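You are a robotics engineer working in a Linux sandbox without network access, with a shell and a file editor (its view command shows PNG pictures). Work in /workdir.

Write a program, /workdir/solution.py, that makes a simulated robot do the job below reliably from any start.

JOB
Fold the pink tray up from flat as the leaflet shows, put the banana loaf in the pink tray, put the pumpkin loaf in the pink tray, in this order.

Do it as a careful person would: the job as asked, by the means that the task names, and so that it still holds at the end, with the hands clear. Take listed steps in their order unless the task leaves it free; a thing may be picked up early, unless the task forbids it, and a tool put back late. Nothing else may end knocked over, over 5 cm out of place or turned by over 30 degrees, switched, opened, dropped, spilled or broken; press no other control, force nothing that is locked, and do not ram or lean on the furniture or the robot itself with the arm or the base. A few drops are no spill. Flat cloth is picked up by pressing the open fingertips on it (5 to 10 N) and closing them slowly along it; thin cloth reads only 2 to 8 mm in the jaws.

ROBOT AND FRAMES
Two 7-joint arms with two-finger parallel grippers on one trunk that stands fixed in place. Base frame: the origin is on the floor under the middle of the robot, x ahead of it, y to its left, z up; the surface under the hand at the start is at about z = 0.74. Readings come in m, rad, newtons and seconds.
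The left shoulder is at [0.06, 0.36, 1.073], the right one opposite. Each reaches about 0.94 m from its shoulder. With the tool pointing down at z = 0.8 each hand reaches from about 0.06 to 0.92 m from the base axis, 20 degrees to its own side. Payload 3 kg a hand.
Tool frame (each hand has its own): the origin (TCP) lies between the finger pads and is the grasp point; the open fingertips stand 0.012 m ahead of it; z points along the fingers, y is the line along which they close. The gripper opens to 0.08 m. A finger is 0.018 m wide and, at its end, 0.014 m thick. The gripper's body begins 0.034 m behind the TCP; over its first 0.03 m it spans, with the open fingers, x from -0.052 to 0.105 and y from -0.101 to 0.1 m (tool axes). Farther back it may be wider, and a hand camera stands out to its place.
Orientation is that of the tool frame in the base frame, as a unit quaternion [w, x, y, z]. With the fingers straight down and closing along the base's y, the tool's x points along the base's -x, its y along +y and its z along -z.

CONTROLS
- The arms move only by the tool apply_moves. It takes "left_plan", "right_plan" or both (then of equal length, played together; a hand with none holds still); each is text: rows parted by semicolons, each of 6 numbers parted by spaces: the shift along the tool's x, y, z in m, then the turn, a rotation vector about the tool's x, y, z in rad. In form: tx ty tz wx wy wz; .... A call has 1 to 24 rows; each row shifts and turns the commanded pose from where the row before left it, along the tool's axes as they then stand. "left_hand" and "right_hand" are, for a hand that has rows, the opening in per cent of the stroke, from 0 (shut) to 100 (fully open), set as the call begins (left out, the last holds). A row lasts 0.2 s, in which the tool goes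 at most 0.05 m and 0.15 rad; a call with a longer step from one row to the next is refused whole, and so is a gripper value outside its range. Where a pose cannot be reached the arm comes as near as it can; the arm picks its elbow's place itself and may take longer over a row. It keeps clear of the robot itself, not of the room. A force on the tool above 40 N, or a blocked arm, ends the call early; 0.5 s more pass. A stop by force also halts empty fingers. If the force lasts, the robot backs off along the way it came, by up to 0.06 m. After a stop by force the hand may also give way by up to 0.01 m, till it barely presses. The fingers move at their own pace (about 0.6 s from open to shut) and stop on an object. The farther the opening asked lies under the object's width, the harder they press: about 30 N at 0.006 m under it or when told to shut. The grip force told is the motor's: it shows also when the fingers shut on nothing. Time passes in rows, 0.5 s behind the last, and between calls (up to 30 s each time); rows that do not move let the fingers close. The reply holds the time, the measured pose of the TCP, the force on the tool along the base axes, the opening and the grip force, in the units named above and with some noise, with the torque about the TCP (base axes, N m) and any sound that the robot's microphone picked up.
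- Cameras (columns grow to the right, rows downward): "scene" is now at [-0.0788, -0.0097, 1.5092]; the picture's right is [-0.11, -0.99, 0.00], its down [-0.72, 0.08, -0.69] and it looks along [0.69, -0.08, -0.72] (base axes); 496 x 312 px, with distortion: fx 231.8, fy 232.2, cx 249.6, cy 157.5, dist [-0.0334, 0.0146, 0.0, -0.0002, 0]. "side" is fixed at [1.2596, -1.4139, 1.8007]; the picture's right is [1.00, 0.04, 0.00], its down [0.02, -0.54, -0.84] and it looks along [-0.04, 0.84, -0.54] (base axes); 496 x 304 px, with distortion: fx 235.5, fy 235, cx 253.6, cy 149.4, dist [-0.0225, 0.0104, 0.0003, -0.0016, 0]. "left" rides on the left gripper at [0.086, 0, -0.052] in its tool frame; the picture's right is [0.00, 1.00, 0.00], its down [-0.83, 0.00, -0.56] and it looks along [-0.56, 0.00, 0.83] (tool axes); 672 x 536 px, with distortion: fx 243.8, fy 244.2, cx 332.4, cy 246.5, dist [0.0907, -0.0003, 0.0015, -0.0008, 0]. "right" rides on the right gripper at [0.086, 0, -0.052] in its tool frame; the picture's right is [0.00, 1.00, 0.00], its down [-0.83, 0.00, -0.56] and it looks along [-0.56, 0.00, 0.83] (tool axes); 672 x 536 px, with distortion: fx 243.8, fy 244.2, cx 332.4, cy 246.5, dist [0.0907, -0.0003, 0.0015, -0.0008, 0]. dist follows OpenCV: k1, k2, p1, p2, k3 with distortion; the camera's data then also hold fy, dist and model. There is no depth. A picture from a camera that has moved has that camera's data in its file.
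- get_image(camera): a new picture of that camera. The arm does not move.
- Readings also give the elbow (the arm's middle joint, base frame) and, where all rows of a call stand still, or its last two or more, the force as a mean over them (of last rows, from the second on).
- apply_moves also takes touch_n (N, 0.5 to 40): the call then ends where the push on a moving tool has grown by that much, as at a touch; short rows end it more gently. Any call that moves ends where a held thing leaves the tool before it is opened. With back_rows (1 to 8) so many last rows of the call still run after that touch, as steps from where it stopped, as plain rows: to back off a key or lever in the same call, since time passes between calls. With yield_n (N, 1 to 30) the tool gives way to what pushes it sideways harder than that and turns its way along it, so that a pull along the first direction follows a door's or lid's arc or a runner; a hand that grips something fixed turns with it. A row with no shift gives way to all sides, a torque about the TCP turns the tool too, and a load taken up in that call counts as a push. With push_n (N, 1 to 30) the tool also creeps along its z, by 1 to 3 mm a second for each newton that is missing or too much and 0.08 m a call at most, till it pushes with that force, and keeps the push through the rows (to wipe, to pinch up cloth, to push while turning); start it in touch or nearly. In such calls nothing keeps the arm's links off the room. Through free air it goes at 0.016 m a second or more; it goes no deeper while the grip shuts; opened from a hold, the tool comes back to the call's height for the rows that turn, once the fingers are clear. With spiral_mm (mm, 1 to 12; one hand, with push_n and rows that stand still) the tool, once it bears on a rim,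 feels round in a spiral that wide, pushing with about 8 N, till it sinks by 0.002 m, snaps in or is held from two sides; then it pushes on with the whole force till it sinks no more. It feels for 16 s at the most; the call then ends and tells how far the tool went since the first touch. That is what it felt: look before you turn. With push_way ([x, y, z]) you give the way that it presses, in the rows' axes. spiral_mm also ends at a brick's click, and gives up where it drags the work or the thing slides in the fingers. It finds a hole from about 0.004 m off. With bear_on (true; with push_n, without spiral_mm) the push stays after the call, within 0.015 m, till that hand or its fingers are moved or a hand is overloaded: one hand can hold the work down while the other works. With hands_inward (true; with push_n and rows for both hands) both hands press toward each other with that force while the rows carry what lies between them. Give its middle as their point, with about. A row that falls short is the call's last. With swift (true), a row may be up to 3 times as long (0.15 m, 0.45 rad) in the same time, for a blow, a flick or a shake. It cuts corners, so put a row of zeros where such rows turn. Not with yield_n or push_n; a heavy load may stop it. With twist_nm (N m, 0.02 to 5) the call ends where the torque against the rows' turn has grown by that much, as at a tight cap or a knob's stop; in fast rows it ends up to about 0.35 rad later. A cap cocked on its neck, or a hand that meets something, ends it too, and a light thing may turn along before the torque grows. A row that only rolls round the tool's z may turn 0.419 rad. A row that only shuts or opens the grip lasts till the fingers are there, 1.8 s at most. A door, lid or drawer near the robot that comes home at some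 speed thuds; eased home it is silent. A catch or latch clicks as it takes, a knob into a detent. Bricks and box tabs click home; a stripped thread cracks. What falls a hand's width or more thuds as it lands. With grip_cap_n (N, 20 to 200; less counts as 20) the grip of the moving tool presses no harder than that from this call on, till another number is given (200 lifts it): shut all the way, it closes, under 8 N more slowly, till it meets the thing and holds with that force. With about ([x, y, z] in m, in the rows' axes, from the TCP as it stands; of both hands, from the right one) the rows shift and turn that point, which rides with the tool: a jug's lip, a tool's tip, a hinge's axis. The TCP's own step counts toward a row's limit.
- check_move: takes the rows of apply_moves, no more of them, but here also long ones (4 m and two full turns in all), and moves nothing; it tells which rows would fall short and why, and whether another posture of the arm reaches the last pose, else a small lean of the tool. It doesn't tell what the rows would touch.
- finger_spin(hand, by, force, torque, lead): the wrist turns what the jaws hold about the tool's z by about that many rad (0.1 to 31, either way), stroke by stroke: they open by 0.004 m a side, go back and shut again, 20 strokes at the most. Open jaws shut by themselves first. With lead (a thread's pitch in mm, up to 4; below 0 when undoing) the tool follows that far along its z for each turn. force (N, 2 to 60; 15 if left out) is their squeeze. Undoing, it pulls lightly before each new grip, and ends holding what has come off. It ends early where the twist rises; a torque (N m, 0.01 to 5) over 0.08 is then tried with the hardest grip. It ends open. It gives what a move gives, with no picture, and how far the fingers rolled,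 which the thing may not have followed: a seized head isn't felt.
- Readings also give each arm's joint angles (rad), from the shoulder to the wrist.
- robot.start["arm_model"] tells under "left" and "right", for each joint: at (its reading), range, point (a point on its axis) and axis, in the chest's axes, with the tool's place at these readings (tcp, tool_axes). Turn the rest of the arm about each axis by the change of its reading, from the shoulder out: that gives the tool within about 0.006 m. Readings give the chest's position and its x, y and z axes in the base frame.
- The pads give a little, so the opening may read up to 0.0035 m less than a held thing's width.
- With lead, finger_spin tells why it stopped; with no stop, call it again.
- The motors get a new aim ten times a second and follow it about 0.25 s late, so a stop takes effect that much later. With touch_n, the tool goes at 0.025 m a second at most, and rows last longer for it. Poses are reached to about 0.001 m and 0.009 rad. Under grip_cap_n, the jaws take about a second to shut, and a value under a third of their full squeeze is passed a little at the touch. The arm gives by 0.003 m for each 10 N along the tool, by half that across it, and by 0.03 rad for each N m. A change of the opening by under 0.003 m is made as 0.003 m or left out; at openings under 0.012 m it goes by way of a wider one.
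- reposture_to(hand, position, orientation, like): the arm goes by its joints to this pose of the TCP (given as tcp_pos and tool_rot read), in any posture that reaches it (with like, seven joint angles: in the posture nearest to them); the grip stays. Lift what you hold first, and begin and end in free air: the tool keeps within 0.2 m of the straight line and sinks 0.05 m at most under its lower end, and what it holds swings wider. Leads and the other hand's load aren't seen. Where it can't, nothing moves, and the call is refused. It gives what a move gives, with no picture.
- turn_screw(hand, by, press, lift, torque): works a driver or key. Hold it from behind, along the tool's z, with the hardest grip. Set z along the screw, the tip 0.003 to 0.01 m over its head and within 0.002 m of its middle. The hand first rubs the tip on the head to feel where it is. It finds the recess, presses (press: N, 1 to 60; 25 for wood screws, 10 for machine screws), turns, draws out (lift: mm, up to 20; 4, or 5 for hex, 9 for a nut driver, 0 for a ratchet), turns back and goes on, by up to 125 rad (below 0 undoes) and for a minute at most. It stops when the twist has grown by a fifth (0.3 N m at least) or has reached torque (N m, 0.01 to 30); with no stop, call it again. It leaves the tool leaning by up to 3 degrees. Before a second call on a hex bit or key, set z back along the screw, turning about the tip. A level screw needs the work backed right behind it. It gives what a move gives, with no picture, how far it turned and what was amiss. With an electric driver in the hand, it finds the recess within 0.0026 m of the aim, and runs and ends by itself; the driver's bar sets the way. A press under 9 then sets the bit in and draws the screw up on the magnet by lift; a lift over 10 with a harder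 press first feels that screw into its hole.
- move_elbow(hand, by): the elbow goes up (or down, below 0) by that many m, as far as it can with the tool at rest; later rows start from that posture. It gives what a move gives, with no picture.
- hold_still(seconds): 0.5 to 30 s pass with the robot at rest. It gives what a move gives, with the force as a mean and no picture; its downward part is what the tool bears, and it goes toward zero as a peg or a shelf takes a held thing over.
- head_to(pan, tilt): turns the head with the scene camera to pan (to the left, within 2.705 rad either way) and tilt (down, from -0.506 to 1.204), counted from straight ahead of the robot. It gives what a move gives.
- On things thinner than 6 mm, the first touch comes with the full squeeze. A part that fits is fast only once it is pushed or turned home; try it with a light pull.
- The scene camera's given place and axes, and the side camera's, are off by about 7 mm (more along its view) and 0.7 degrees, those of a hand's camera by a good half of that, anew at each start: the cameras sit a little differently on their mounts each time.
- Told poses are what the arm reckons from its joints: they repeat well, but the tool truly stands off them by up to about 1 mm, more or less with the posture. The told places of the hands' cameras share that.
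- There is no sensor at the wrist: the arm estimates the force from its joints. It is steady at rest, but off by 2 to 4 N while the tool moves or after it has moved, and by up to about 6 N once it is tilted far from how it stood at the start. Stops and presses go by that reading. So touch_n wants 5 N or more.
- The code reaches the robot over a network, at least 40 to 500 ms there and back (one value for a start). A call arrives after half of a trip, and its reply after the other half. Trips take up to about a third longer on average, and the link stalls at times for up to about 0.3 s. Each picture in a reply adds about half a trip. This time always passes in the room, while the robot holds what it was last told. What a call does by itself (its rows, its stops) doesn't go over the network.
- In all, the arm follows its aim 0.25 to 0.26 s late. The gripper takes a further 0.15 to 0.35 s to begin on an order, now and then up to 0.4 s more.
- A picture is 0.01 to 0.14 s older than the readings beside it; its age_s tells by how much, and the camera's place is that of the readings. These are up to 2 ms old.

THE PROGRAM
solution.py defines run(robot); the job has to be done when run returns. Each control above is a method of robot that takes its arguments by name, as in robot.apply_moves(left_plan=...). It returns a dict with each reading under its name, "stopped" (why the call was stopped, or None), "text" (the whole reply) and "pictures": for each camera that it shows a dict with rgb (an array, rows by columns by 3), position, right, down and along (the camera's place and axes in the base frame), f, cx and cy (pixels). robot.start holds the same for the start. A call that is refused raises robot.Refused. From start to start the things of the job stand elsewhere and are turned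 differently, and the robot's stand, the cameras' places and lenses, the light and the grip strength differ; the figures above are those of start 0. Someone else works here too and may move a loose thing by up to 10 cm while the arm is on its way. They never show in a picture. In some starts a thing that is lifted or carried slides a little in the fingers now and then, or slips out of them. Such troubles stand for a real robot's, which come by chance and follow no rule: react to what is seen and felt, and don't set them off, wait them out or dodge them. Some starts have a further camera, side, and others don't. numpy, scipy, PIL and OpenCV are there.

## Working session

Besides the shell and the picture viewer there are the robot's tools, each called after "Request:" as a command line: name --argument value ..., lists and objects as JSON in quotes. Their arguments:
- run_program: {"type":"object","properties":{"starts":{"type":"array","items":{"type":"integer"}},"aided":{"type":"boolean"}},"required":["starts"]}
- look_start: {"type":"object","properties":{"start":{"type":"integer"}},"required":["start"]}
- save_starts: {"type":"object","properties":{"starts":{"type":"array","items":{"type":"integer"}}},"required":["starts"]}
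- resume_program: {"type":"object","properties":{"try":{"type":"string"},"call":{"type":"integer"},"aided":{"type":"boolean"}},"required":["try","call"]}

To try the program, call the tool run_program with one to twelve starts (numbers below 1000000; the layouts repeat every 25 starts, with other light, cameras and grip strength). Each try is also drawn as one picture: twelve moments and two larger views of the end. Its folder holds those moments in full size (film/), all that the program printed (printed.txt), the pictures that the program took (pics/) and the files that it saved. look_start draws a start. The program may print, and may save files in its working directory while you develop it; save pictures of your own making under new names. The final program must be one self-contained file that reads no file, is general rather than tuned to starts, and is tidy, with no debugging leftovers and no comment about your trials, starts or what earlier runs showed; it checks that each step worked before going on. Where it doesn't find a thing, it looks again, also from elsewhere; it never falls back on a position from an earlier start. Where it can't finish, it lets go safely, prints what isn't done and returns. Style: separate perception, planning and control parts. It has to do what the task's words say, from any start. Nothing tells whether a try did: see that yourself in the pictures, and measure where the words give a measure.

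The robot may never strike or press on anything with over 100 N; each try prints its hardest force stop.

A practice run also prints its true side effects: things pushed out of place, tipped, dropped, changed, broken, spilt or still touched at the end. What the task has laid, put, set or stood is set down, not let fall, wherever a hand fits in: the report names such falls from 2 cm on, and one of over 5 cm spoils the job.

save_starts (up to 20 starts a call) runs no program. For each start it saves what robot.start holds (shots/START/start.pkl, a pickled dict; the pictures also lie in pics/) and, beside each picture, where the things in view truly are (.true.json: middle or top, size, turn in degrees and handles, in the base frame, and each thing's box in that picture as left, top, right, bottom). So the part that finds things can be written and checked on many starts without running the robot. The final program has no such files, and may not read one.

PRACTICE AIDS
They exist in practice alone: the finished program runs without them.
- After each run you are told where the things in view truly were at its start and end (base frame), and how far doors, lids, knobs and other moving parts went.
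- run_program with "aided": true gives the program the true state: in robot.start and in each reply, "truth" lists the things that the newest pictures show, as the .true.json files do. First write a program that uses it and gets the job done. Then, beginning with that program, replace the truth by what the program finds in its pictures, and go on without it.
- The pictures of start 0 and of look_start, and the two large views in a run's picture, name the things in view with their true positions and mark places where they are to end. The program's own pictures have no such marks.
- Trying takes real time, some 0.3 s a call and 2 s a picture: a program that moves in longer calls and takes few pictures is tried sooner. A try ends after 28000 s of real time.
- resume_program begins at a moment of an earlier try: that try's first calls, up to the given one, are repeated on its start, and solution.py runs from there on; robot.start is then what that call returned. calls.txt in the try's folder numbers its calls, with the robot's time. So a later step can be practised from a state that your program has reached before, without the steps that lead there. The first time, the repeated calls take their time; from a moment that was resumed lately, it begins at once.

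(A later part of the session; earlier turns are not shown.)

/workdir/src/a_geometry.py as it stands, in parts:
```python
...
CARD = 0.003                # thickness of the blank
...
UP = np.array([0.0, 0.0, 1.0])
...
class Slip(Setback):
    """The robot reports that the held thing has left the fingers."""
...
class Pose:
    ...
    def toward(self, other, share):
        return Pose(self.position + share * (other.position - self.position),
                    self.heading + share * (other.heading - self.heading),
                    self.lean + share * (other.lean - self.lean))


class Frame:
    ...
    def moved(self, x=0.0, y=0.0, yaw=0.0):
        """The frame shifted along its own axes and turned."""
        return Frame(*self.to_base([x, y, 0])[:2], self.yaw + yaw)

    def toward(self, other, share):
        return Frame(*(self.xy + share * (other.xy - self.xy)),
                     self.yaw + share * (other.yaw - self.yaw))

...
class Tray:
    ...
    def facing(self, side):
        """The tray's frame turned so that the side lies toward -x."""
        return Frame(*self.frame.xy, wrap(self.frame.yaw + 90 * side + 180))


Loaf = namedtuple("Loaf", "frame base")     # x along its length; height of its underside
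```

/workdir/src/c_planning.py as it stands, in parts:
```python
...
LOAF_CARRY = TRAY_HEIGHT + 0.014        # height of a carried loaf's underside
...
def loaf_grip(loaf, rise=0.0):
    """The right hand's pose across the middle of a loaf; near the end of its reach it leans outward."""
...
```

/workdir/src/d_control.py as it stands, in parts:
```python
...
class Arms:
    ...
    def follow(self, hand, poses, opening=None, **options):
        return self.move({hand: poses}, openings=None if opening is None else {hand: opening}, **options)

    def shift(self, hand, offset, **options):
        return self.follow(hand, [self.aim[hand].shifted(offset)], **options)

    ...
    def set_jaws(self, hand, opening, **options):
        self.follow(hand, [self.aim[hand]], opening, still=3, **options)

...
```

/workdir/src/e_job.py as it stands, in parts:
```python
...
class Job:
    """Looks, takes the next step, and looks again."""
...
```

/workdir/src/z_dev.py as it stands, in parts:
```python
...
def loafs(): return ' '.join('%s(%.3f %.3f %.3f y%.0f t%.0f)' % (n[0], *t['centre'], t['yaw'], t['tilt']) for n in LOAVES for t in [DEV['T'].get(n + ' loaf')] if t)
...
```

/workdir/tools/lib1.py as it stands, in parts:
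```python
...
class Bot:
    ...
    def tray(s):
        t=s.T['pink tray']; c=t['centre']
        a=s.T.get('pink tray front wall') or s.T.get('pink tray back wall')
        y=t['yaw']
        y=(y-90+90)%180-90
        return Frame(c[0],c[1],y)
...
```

View /workdir/tmp/m.png

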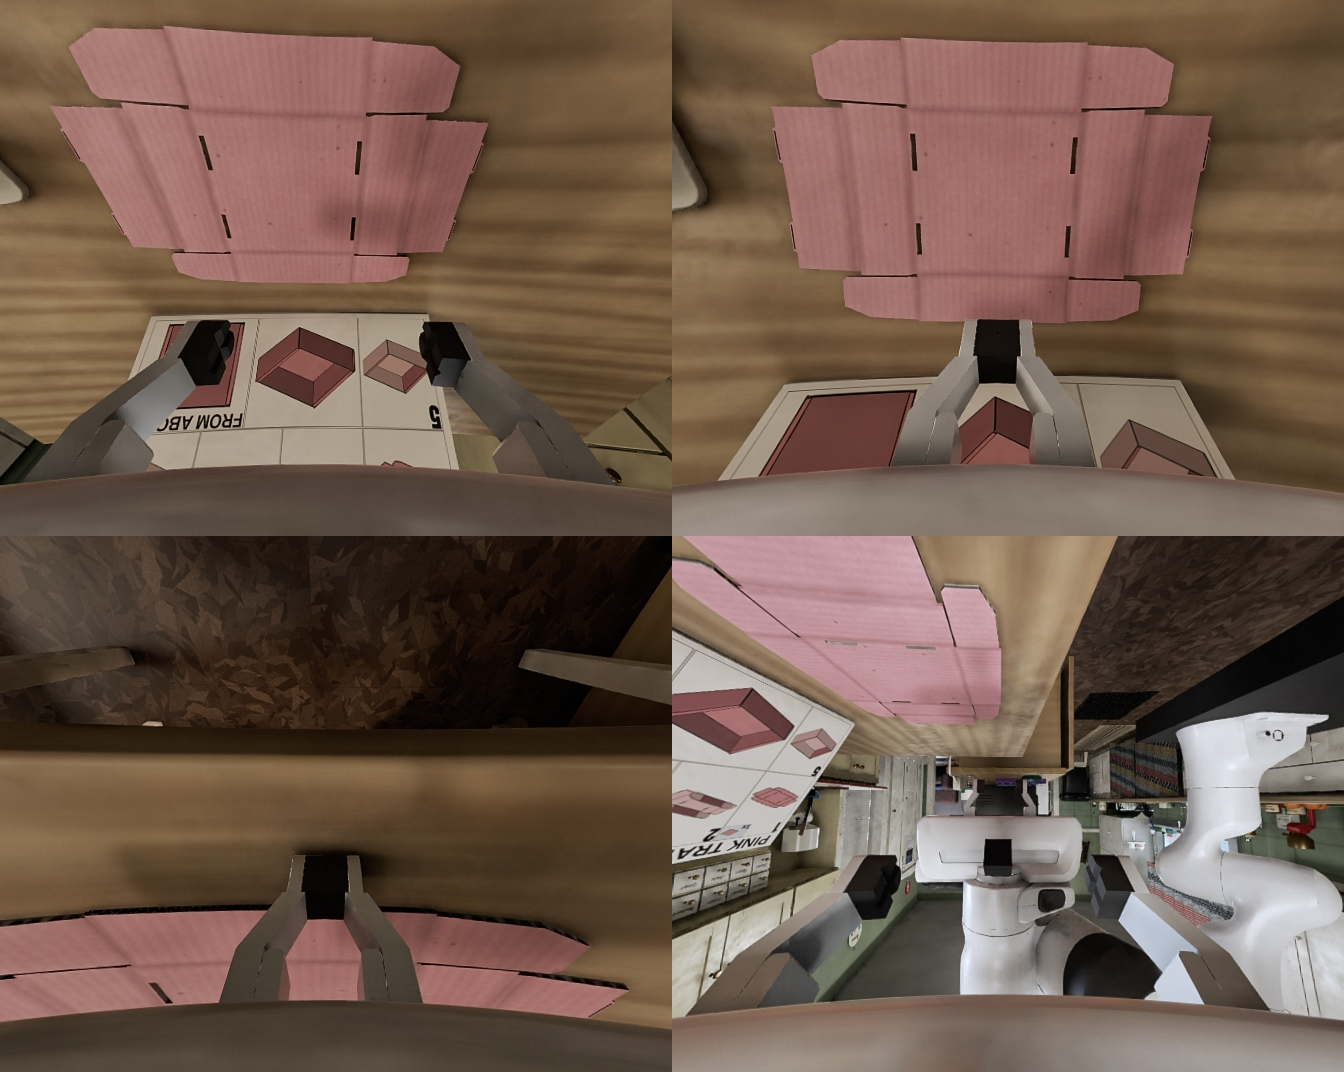

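```bash
cd /workdir; grep -E '^#' runs/046_start2/log.txt | cut -c1-70 | tail -14; cat > tmp/p7.py <<'E'

DROPS = DROP_SPEC      # list of (loaf name, share of the way or distance from tray middle)
_deliver = Job.deliver
def deliver(job):
    a = job.arms
    if DROPS and DROPS[0][0] == job.held:
        _, dist = DROPS.pop(0); side, across = job.berth
        over = loaf_grip(Loaf(job.tray.facing(side).moved(0, across), CARD), LOAF_CARRY - CARD)
        a.shift('right', UP * max(0, over.tip_height - a.aim['right'].tip_height), step=0.012)
        now = a.aim['right']; L = np.linalg.norm(now.position - over.position)
        a.follow('right', [now.toward(over, 1 - dist / L)], step=0.015, turn=5)
        a.set_jaws('right', 0.07); a.set_jaws('right', 0.049); log('DROPPED', loafs())
        raise Slip('test drop')
    _deliver(job)
Job.deliver = deliver
def fold_done(job): job.latched = {1, 3}
Job.fold_tray = fold_done
E
sed 's/DROP_SPEC/[("banana", 0.17), ("banana", 0.03), ("pumpkin", 0.10)]/' tmp/p7.py > tmp/p7a.py; grep -n "see #" runs/046_start2/log.txt | tail -8 | cut -c1-50
```

```text
#265-285 t=396 tuck ear 2.1
#290-310 t=433 tuck ear 2.2
#315-327 t=459 placing the tray to roll flap 3.0
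#332-384 t=534 roll flap 3.0
#389-403 t=563 placing the tray to roll flap 1.0
#408-460 t=638 roll flap 1.0
#25-466 t=648 folding
#476-490 t=684 moving the tray
#498-516 t=708 picking the banana loaf up
#516-534 t=727 setting the banana loaf down
#545-553 t=748 making room
#562-580 t=770 picking the pumpkin loaf up
#580-598 t=788 setting the pumpkin loaf down
#466-606 t=793 loading
48:   see #466 (0.5639 0.1900 90.2) 89 90 90|90 90
54:   see #476 (0.5645 0.1912 90.6) 89 90 90|90 90
58:   see #498 (0.6209 0.0006 90.3) 89 90 90|90 90
73:   see #526 (0.6205 0.0003 90.5) 89 90 90|90 90
82:   see #545 (0.6209 0.0006 90.3) 89 90 90|90 90
87:   see #562 (0.6211 0.0006 90.3) 89 90 90|90 90
102:   see #590 (0.6201 0.0006 90.4) 89 90 90|90 9
110:   see #606 (0.6209 0.0007 90.3) 89 90 90|90 9
```

```bash
cd /workdir && ls && wc -l src/* solution.py && cmp solution.py tmp/final_050.py && echo same
```

```text
__pycache__
pics
runs
shots
solution.py
src
start0
tmp
tools
   163 src/a_geometry.py
   444 src/b_perception.py
   302 src/c_planning.py
   318 src/d_control.py
   293 src/e_job.py
    15 src/y_stub.py
    95 src/z_dev.py
  1520 solution.py
  3150 total
same
```

```bash
cd /workdir && cat src/a_geometry.py src/c_planning.py
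```

```text
"""Folds the pink tray up from its flat blank and puts the banana and the pumpkin loaf in it.

The blank is brought to the table's front edge, where a finger gets under each panel in turn:
end walls up, corner ears in, side flaps rolled over and latched. Before every step the hand
cameras measure the tray's place and folds, and the next step follows from what they show.

Lengths are in metres and angles in degrees. Heights in a Frame count from the table top.
"""
from collections import Counter, namedtuple
from contextlib import suppress

import cv2
import numpy as np
from scipy.spatial.transform import Rotation

# ======================================================================================
# Dimensions and geometry
# ======================================================================================

TABLE_Z = 0.74
SHOULDERS = {"left": np.array([0.06, 0.36]), "right": np.array([0.06, -0.36])}
TIP = 0.012                 # fingertips ahead of the TCP
FINGER_THICKNESS = 0.014
FINGER_WIDTH = 0.018

CARD = 0.003                # thickness of the blank
WALL_HINGE = 0.079          # from the tray's middle to an end wall's crease
FLAP_HINGE = 0.083          # from the tray's middle to a side flap's crease
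TRAY_HEIGHT = 0.057
END_SIDES, FLAP_SIDES = (0, 2), (1, 3)

LOAF_LENGTH, LOAF_WIDTH, LOAF_HEIGHT = 0.112, 0.054, 0.046
BOARD_HEIGHT = 0.008
LOAVES = ("banana", "pumpkin")

UP = np.array([0.0, 0.0, 1.0])


class Setback(Exception):
    """A step did not go as planned; the hands withdraw and the scene is looked at again."""


class Slip(Setback):
    """The robot reports that the held thing has left the fingers."""


def wrap(angle, period=360.0):
    return (angle + period / 2) % period - period / 2


def cos_sin(angle):
    return np.cos(np.radians(angle)), np.sin(np.radians(angle))


def rotation(vector):
    """Matrix of a rotation vector."""
    return cv2.Rodrigues(np.radians(np.asarray(vector, float)))[0]


def rotation_vector(matrix):
    return np.degrees(Rotation.from_matrix(matrix).as_rotvec())


class Pose:
    """A tool pose: the TCP, the heading of the camera's side and a lean from straight down.

    Headings are not wrapped, so that they also tell how far the wrist is wound.
    """

    def __init__(self, position, heading, lean=(0, 0, 0)):
        self.position = np.array(position, float)
        self.heading = float(heading)
        self.lean = np.array(lean, float)
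        self.axes = rotation(self.lean) @ rotation(UP * heading) @ np.diag([1.0, -1.0, -1.0])

    @classmethod
    def from_reading(cls, position, quaternion, near_heading):
        axes = Rotation.from_quat(np.roll(quaternion, -1)).as_matrix()
        pivot = np.cross(-UP, axes[:, 2])
        sine = np.linalg.norm(pivot)
        lean = pivot / max(sine, 1e-12) * np.degrees(np.arctan2(sine, -axes[2, 2]))
        side = rotation(-lean) @ axes[:, 0]
        heading = np.degrees(np.arctan2(side[1], side[0]))
        return cls(position, near_heading + wrap(heading - near_heading), lean)

    @property
    def quaternion(self):
        return np.roll(Rotation.from_matrix(self.axes).as_quat(), 1).tolist()

    @property
    def tip_height(self):
        return self.point([0, 0, TIP])[2] - TABLE_Z

    def point(self, in_tool):
        return self.position + self.axes @ np.asarray(in_tool, float)

    def shifted(self, offset):
        return Pose(self.position + offset, self.heading, self.lean)

    def toward(self, other, share):
        return Pose(self.position + share * (other.position - self.position),
                    self.heading + share * (other.heading - self.heading),
                    self.lean + share * (other.lean - self.lean))


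class Frame:
    """A place and a direction on the table top."""

    def __init__(self, x, y, yaw):
        self.xy = np.array([x, y], float)
        self.yaw = float(yaw)
        self.origin = np.array([x, y, TABLE_Z])
        self.axes = rotation(UP * yaw)

    def to_base(self, points):
        return self.origin + np.asarray(points, float) @ self.axes.T

    def from_base(self, points):
        return (np.asarray(points, float) - self.origin) @ self.axes

    def moved(self, x=0.0, y=0.0, yaw=0.0):
        """The frame shifted along its own axes and turned."""
        return Frame(*self.to_base([x, y, 0])[:2], self.yaw + yaw)

    def toward(self, other, share):
        return Frame(*(self.xy + share * (other.xy - self.xy)),
                     self.yaw + share * (other.yaw - self.yaw))

    def distance(self, other):
        return np.linalg.norm(self.xy - other.xy)

    def pose(self, point, heading, lean=(0, 0, 0), contact=(0, 0, TIP)):
        """The pose that puts the tool's contact point on a point of this frame."""
        pose = Pose([0, 0, 0], heading + self.yaw, self.axes @ np.asarray(lean, float))
        return pose.shifted(self.to_base(point) - pose.point(contact))


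class Tray:
    """The tray's frame and its twelve folds, 0 when flat and 90 when finished.

    Side k lies in the direction 90 k of the frame. A row of folds is (wall, clockwise ear,
    anticlockwise ear) for an end side and (outer wall, top, inner wall) for a flap side.
    """

    def __init__(self, frame, folds=None):
        self.frame = frame
        self.folds = np.zeros((4, 3)) if folds is None else np.array(folds, float)

    def with_side(self, side, row):
        folds = self.folds.copy()
        folds[side] = row
        return Tray(self.frame, folds)

    def is_rolled(self, side):
        outer, top, inner = self.folds[side]
        return outer > 75 and outer + top + inner > 240

    def facing(self, side):
        """The tray's frame turned so that the side lies toward -x."""
        return Frame(*self.frame.xy, wrap(self.frame.yaw + 90 * side + 180))


Loaf = namedtuple("Loaf", "frame base")     # x along its length; height of its underside


# ======================================================================================
# Planning
# ======================================================================================

WALL_LIFTED = 30            # a finger gets behind a wall that stands this steep
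WALL_UPRIGHT = 76
EAR_TUCKED = 72
WORK_INSET = 0.095          # the tray's middle behind the table's edge, so that a side overhangs
SWEEP_RADIUS = 0.218        # of the flat flaps when the tray turns
HOVER = 0.09                # fingertip height that clears the tray and the loaves
LEFT_HEADINGS = (-45, 275)
WALL_OVERBEND = 151         # the card springs back to a little under a right angle from these
EAR_OVERBEND = 163

Step = namedtuple("Step", "kind side fold")


def next_step(tray, latched):
    """The next fold in the leaflet's order, on the side nearest the robot; None when done."""
    def nearest_first(sides):
        return sorted(sides, key=lambda side: abs(tray.facing(side).yaw))

    ends, flaps, folds = nearest_first(END_SIDES), nearest_first(FLAP_SIDES), tray.folds
    flaps_begun = bool(latched) or any(folds[side, 0] > 25 for side in flaps)
    ears_begun = flaps_begun or any(folds[side, 1:].max() > 40 for side in ends)
    if not ears_begun:
        for side in ends:
            if folds[side, 0] < WALL_UPRIGHT:
                return Step("lift wall" if folds[side, 0] < WALL_LIFTED else "crease wall", side, 0)
    if not flaps_begun:
        for side in ends:
            for fold in (1, 2):
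                if folds[side, fold] < EAR_TUCKED:
                    return Step("tuck ear", side, fold)
    for side in flaps:
        if side not in latched:
            return Step("latch flap" if tray.is_rolled(side) else "roll flap", side, 0)
    return None


def after_latching(tray, side):
    """The tray as it stands once the flap on that side holds the walls and its two ears square."""
    folds = tray.folds.copy()
    folds[side] = 90
    folds[END_SIDES, 0] = 89
    folds[(side - 1) % 4, 2] = folds[(side + 1) % 4, 1] = 90
    return Tray(tray.frame, folds)


def room_around(point, loaves):
    """Distance from a point to the nearest loaf, with the board that lies under it."""
    room = np.inf
    for loaf in loaves:
        offset = np.abs(loaf.frame.from_base([*point, TABLE_Z])[:2])
        room = min(room, np.linalg.norm(np.maximum(offset - [0.085, 0.049], 0)))
    return room


def place_along_edge(edge, inset, least_y, room, loaves):
    """The first place from least_y leftward, inset behind the edge, with that much room."""
    for y in np.arange(least_y, least_y + 0.3, 0.005):
        place = edge.moved(inset, y)
        if room_around(place.xy, loaves) >= room:
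            return place
    raise Setback("there is no room for the tray")


def work_place(edge, loaves):
    return place_along_edge(edge, WORK_INSET, 0.19, SWEEP_RADIUS, loaves)


def loading_place(edge, loaves):
    """Well on the table and as near the loaves as leaves room for the hand."""
    for inset in (0.15, 0.13, 0.11):
        place = place_along_edge(edge, inset, 0.0, 0.115, loaves)
        if np.linalg.norm(place.xy - SHOULDERS["right"]) < 0.74:
            break
    return place


def suits_loading(frame, edge, loaves):
    return (np.linalg.norm(frame.xy - SHOULDERS["right"]) < 0.78 and edge.from_base(frame.origin)[0] > 0.104
            and room_around(frame.xy, loaves) > 0.1)


def is_placed(frame, place, slack):
    offset = place.from_base(frame.origin)
    return (abs(offset[0]) < 0.007 * slack and abs(offset[1]) < 0.012 * slack
            and abs(wrap(frame.yaw - place.yaw)) < 4 * slack)


def rest_pose(hand):
    return Pose([0.46, 0.54 if hand == "left" else -0.28, 0.98], 180)


def view_pose(hand, target, heading, height=0.23):
    """A pose from which the hand's camera looks over a point of the table."""
    reach = np.asarray(target) - [0.04, 0] - SHOULDERS[hand]
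    reach *= min(1, 0.72 / np.linalg.norm(reach))
    return Pose([*(SHOULDERS[hand] + reach), TABLE_Z + height], heading)


def wall_grip(frame, outward, heading, angle, along=0.0, tilt=0.0, radius=0.038):
    """The pose that pinches the end wall lying in the direction outward and standing at angle.

    along shifts the grip and tilt leans the fingers, both to the left of that direction.
    """
    normal = np.array([*cos_sin(outward), 0])
    tangent = np.cross(UP, normal)
    lean = rotation_vector(rotation((90 - angle) * tangent) @ rotation(-tilt * normal))
    cos, sin = cos_sin(angle)
    point = normal * (WALL_HINGE + radius * cos) + along * tangent + UP * (radius * sin + CARD / 2)
    return frame.pose(point, heading, lean, contact=(0, 0, 0))


def carry_path(tray, side, place, contents):
    """Poses of the left hand that turn the side to the robot and bring the tray to the place.

    Of the walls that stand free of the contents and the ways round, it takes those that wind
    the wrist least.
    """
    start = tray.facing(side)
    shortest = wrap(place.yaw - start.yaw)
    options = []
    for wall in END_SIDES:
        if tray.folds[wall, 0] < 60 or any(tray.facing(wall).from_base(loaf.frame.origin)[0] < 0 for loaf in contents):
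            continue
        outward = 180 + 90 * (wall - side)
        for turn in (shortest, shortest - 360 * np.sign(shortest)):
            for heading in range(outward - 630, outward + 631, 180):
                ends = np.array([0, turn]) + heading + start.yaw
                if LEFT_HEADINGS[0] <= ends.min() and ends.max() <= LEFT_HEADINGS[1]:
                    far = start.to_base([*(WALL_HINGE * np.array(cos_sin(outward))), 0])[:2]
                    cost = (np.abs(ends - 130).max() + abs(turn)
                            + 1000 * np.linalg.norm(far - SHOULDERS["left"]))
                    options.append((cost, wall, outward, heading, turn))
    if not options:
        raise Setback("no wall can be gripped to turn the tray")
    _, wall, outward, heading, turn = min(options)
    goal = Frame(*place.xy, start.yaw + turn)
    return [wall_grip(start.toward(goal, share), outward, heading, tray.folds[wall, 0])
            for share in np.linspace(0, 1, int(abs(turn) / 10) + 2)]


def swivel_paths(frame, place):
    """Poses of two fingertips that stand on the flaps and take the flat blank to the place."""
    goal = Frame(*place.xy, frame.yaw + np.clip(1.1 * wrap(place.yaw - frame.yaw), -50, 50))
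    paths = {}
    for hand, sign in (("left", 1), ("right", -1)):
        spot = rotation(UP * (goal.yaw - frame.yaw) / 2) @ [0, sign * 0.12, CARD]
        paths[hand] = []
        for share in np.linspace(0, 1, 7):
            now = frame.toward(goal, share)
            under = Frame(*now.to_base(spot)[:2], place.yaw)
            paths[hand].append(under.pose([0, 0, CARD], 180 - sign * 90, (-10 * sign, -8, 0)))
    return paths


def round_hinge(hinge, radius, angle):
    """(x, z) of a point on the front panel when that stands at the angle."""
    cos, sin = cos_sin(angle)
    return -hinge - radius * cos, CARD / 2 + radius * sin


SCOOP_OPENING = 0.05


def scoop_paths(frame):
    """The right hand's way under the overhanging end wall, up with it and out again."""
    def at(x, z):
        return frame.pose([x, -0.062, z], 270, (0, -28, 0), (0, SCOOP_OPENING / 2, TIP))

    def arc(*angles):
        return [at(*round_hinge(WALL_HINGE, 0.04, angle)) for angle in angles]

    return ([at(-0.16, 0.08), at(-0.16, -0.016)],
            [at(-0.124, -0.017)] + arc(0, 20, 40, 60, 80, 95),
            arc(70, 45) + [at(-0.15, 0.03)])


def crease_paths(frame, top):
    """The left hand's way behind the lifted end wall, over to the angle top and back."""
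    def at(x, z, lean=0.0):
        return frame.pose([x, 0.05, z], 180, (0, -lean, 0), (-FINGER_WIDTH / 2, 0, TIP))

    def arc(*angles):
        poses = []
        for angle in angles:
            x, z = round_hinge(WALL_HINGE, 0.04, angle)
            cos, sin = cos_sin(angle)
            poses.append(at(x - sin * CARD / 2, z - cos * CARD / 2, np.interp(angle, [35, 75], [12, 0])))
        return poses

    return ([at(-0.145, HOVER, 12), at(-0.145, 0.02, 12)],
            arc(30, 55, 75, 95, 115, 135, top),
            arc(135, 115, 95, 70))


def ear_paths(frame, sign, wall_angle, top):
    """A closed hand's way behind the front ear (sign 1: left), round to the angle top and back."""
    hinge = np.array([-WALL_HINGE - 0.035 / np.tan(np.radians(wall_angle)), sign * WALL_HINGE])

    def at(angle, z=0.028):
        cos, sin = cos_sin(angle)
        along, behind = np.array([sin, sign * cos]), np.array([-cos, sign * sin])
        stand_off = 0.016 * abs(cos) + FINGER_WIDTH / 2 * abs(sin) + CARD / 2
        point = hinge + 0.048 * along + stand_off * behind
        return frame.pose([*point, z], 180 - 90 * sign, (-20 * sign, 0, 0))

    return ([at(-40, 0.085), at(-40)],
            [at(angle) for angle in np.linspace(-20, top, 9)],
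            [at(angle) for angle in (140, 115, 90, 65)] + [at(65, 0.085)])


FLAP_OPENING = 0.04
FLAP_GRIP_Y = -0.045


def flap_pose(frame, x, z, lean, trailing=False, side_lean=10):
    """The right hand with its leading or trailing finger at (x, z) from the front flap's crease."""
    across = FLAP_OPENING / 2 if trailing else -FLAP_OPENING / 2 - FINGER_THICKNESS
    return frame.pose([x - FLAP_HINGE, FLAP_GRIP_Y, z], 270, (side_lean, -lean, 0), (0, across, TIP))


def flap_lift_paths(frame):
    """The right hand's way under the overhanging flap, up with it and out again."""
    def at(x, z, lean):
        return flap_pose(frame, x, z, lean, trailing=True)

    def arc(*stations):
        return [at(*round_hinge(0, 0.1, angle), lean) for angle, lean in stations]

    return ([at(-0.128, 0.1, 28), at(-0.128, 0.01, 28), at(-0.118, -0.006, 28), at(-0.104, -0.014, 28)],
            arc((0, 28), (20, 28), (40, 28), (60, 25), (80, 20), (90, 20)),
            arc((65, 20), (40, 20)) + [at(-0.105, 0.065, 20), at(-0.105, 0.115, 20)])


def flap_roll_paths(frame):
    """The right hand's way behind the lifted flap, and on to curl it over the ears."""
    rise = [(*round_hinge(0, 0.097, angle), 20) for angle in (35, 50, 65, 80, 100)]
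    curl = [(0.033, 0.083, 17), (0.043, 0.068, 15), (0.046, 0.055, 15), (0.048, 0.042, 15), (0.048, 0.03, 12)]
    return ([flap_pose(frame, -0.1, 0.125, 20), flap_pose(frame, -0.1, 0.055, 20)],
            [flap_pose(frame, *station) for station in rise + curl])


def latch_pose(frame):
    """The open right hand astride the rolled front flap."""
    return flap_pose(frame, 0.044, 0.016, 0, side_lean=0)


LOAF_GRIP_HEIGHT = 0.036    # the TCP over the loaf's underside
LOAF_CARRY = TRAY_HEIGHT + 0.014        # height of a carried loaf's underside
LOAF_ASIDE = 0.047          # across the tray: the first loaf lies against an end wall


def loaf_grip(loaf, rise=0.0):
    """The right hand's pose across the middle of a loaf; near the end of its reach it leans outward."""
    reach = np.append(loaf.frame.xy - SHOULDERS["right"], 0)
    distance = np.linalg.norm(reach)
    lean = np.cross(reach / distance, UP) * np.interp(distance, [0.785, 0.835], [0, 12])
    height = TABLE_Z + loaf.base + LOAF_GRIP_HEIGHT + rise
    return Pose([*loaf.frame.xy, height], 215 + wrap(loaf.frame.yaw - 215, 180), lean)


def loaf_in_grip(pose):
    """Where a loaf is when the hand at this pose holds it as planned."""
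    return Loaf(Frame(*pose.position[:2], pose.heading), pose.position[2] - TABLE_Z - LOAF_GRIP_HEIGHT)


def front_flap(tray):
    return min(FLAP_SIDES, key=lambda side: abs(tray.facing(side).yaw))


def lies_in_tray(loaf, tray):
    corners = [[x * LOAF_LENGTH / 2, y * LOAF_WIDTH / 2, 0] for x in (-1, 1) for y in (-1, 1)]
    return np.abs(tray.frame.from_base(loaf.frame.to_base(corners))[:, :2]).max() < FLAP_HINGE + 0.005


def room_beside(frame, loaf):
    """Which way across the tray a loaf lies (1: left), and how far its inner side is from the middle."""
    offset = frame.from_base(loaf.frame.origin)[1]
    cos, sin = np.abs(cos_sin(loaf.frame.yaw - frame.yaw))
    return (1 if offset > -0.005 else -1), abs(offset) - LOAF_WIDTH / 2 * cos - 0.01 * sin


def free_berth(frame, contents):
    """Where across the tray the next loaf is set down so that the fingers fit in on both sides of it."""
    return -0.023 * room_beside(frame, contents[0])[0] if contents else 0.016


def nudge_path(frame, loaf):
    """The closed fingers' way down beside the first loaf and across, till it lies against the wall."""
    sign, _ = room_beside(frame, loaf)
    x, y, _ = frame.from_base(loaf.frame.origin)

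    def at(across, rise=0.0):
        return frame.pose([np.clip(x, -0.03, 0.03), sign * across, CARD + 0.02 + rise], 180)

    start, end = max(sign * y - 0.062, -0.048), LOAF_ASIDE - 0.041
    return [at(start, 0.06), at(start)], [at(end)], [at(end - 0.015), at(end - 0.015, 0.07)]
```

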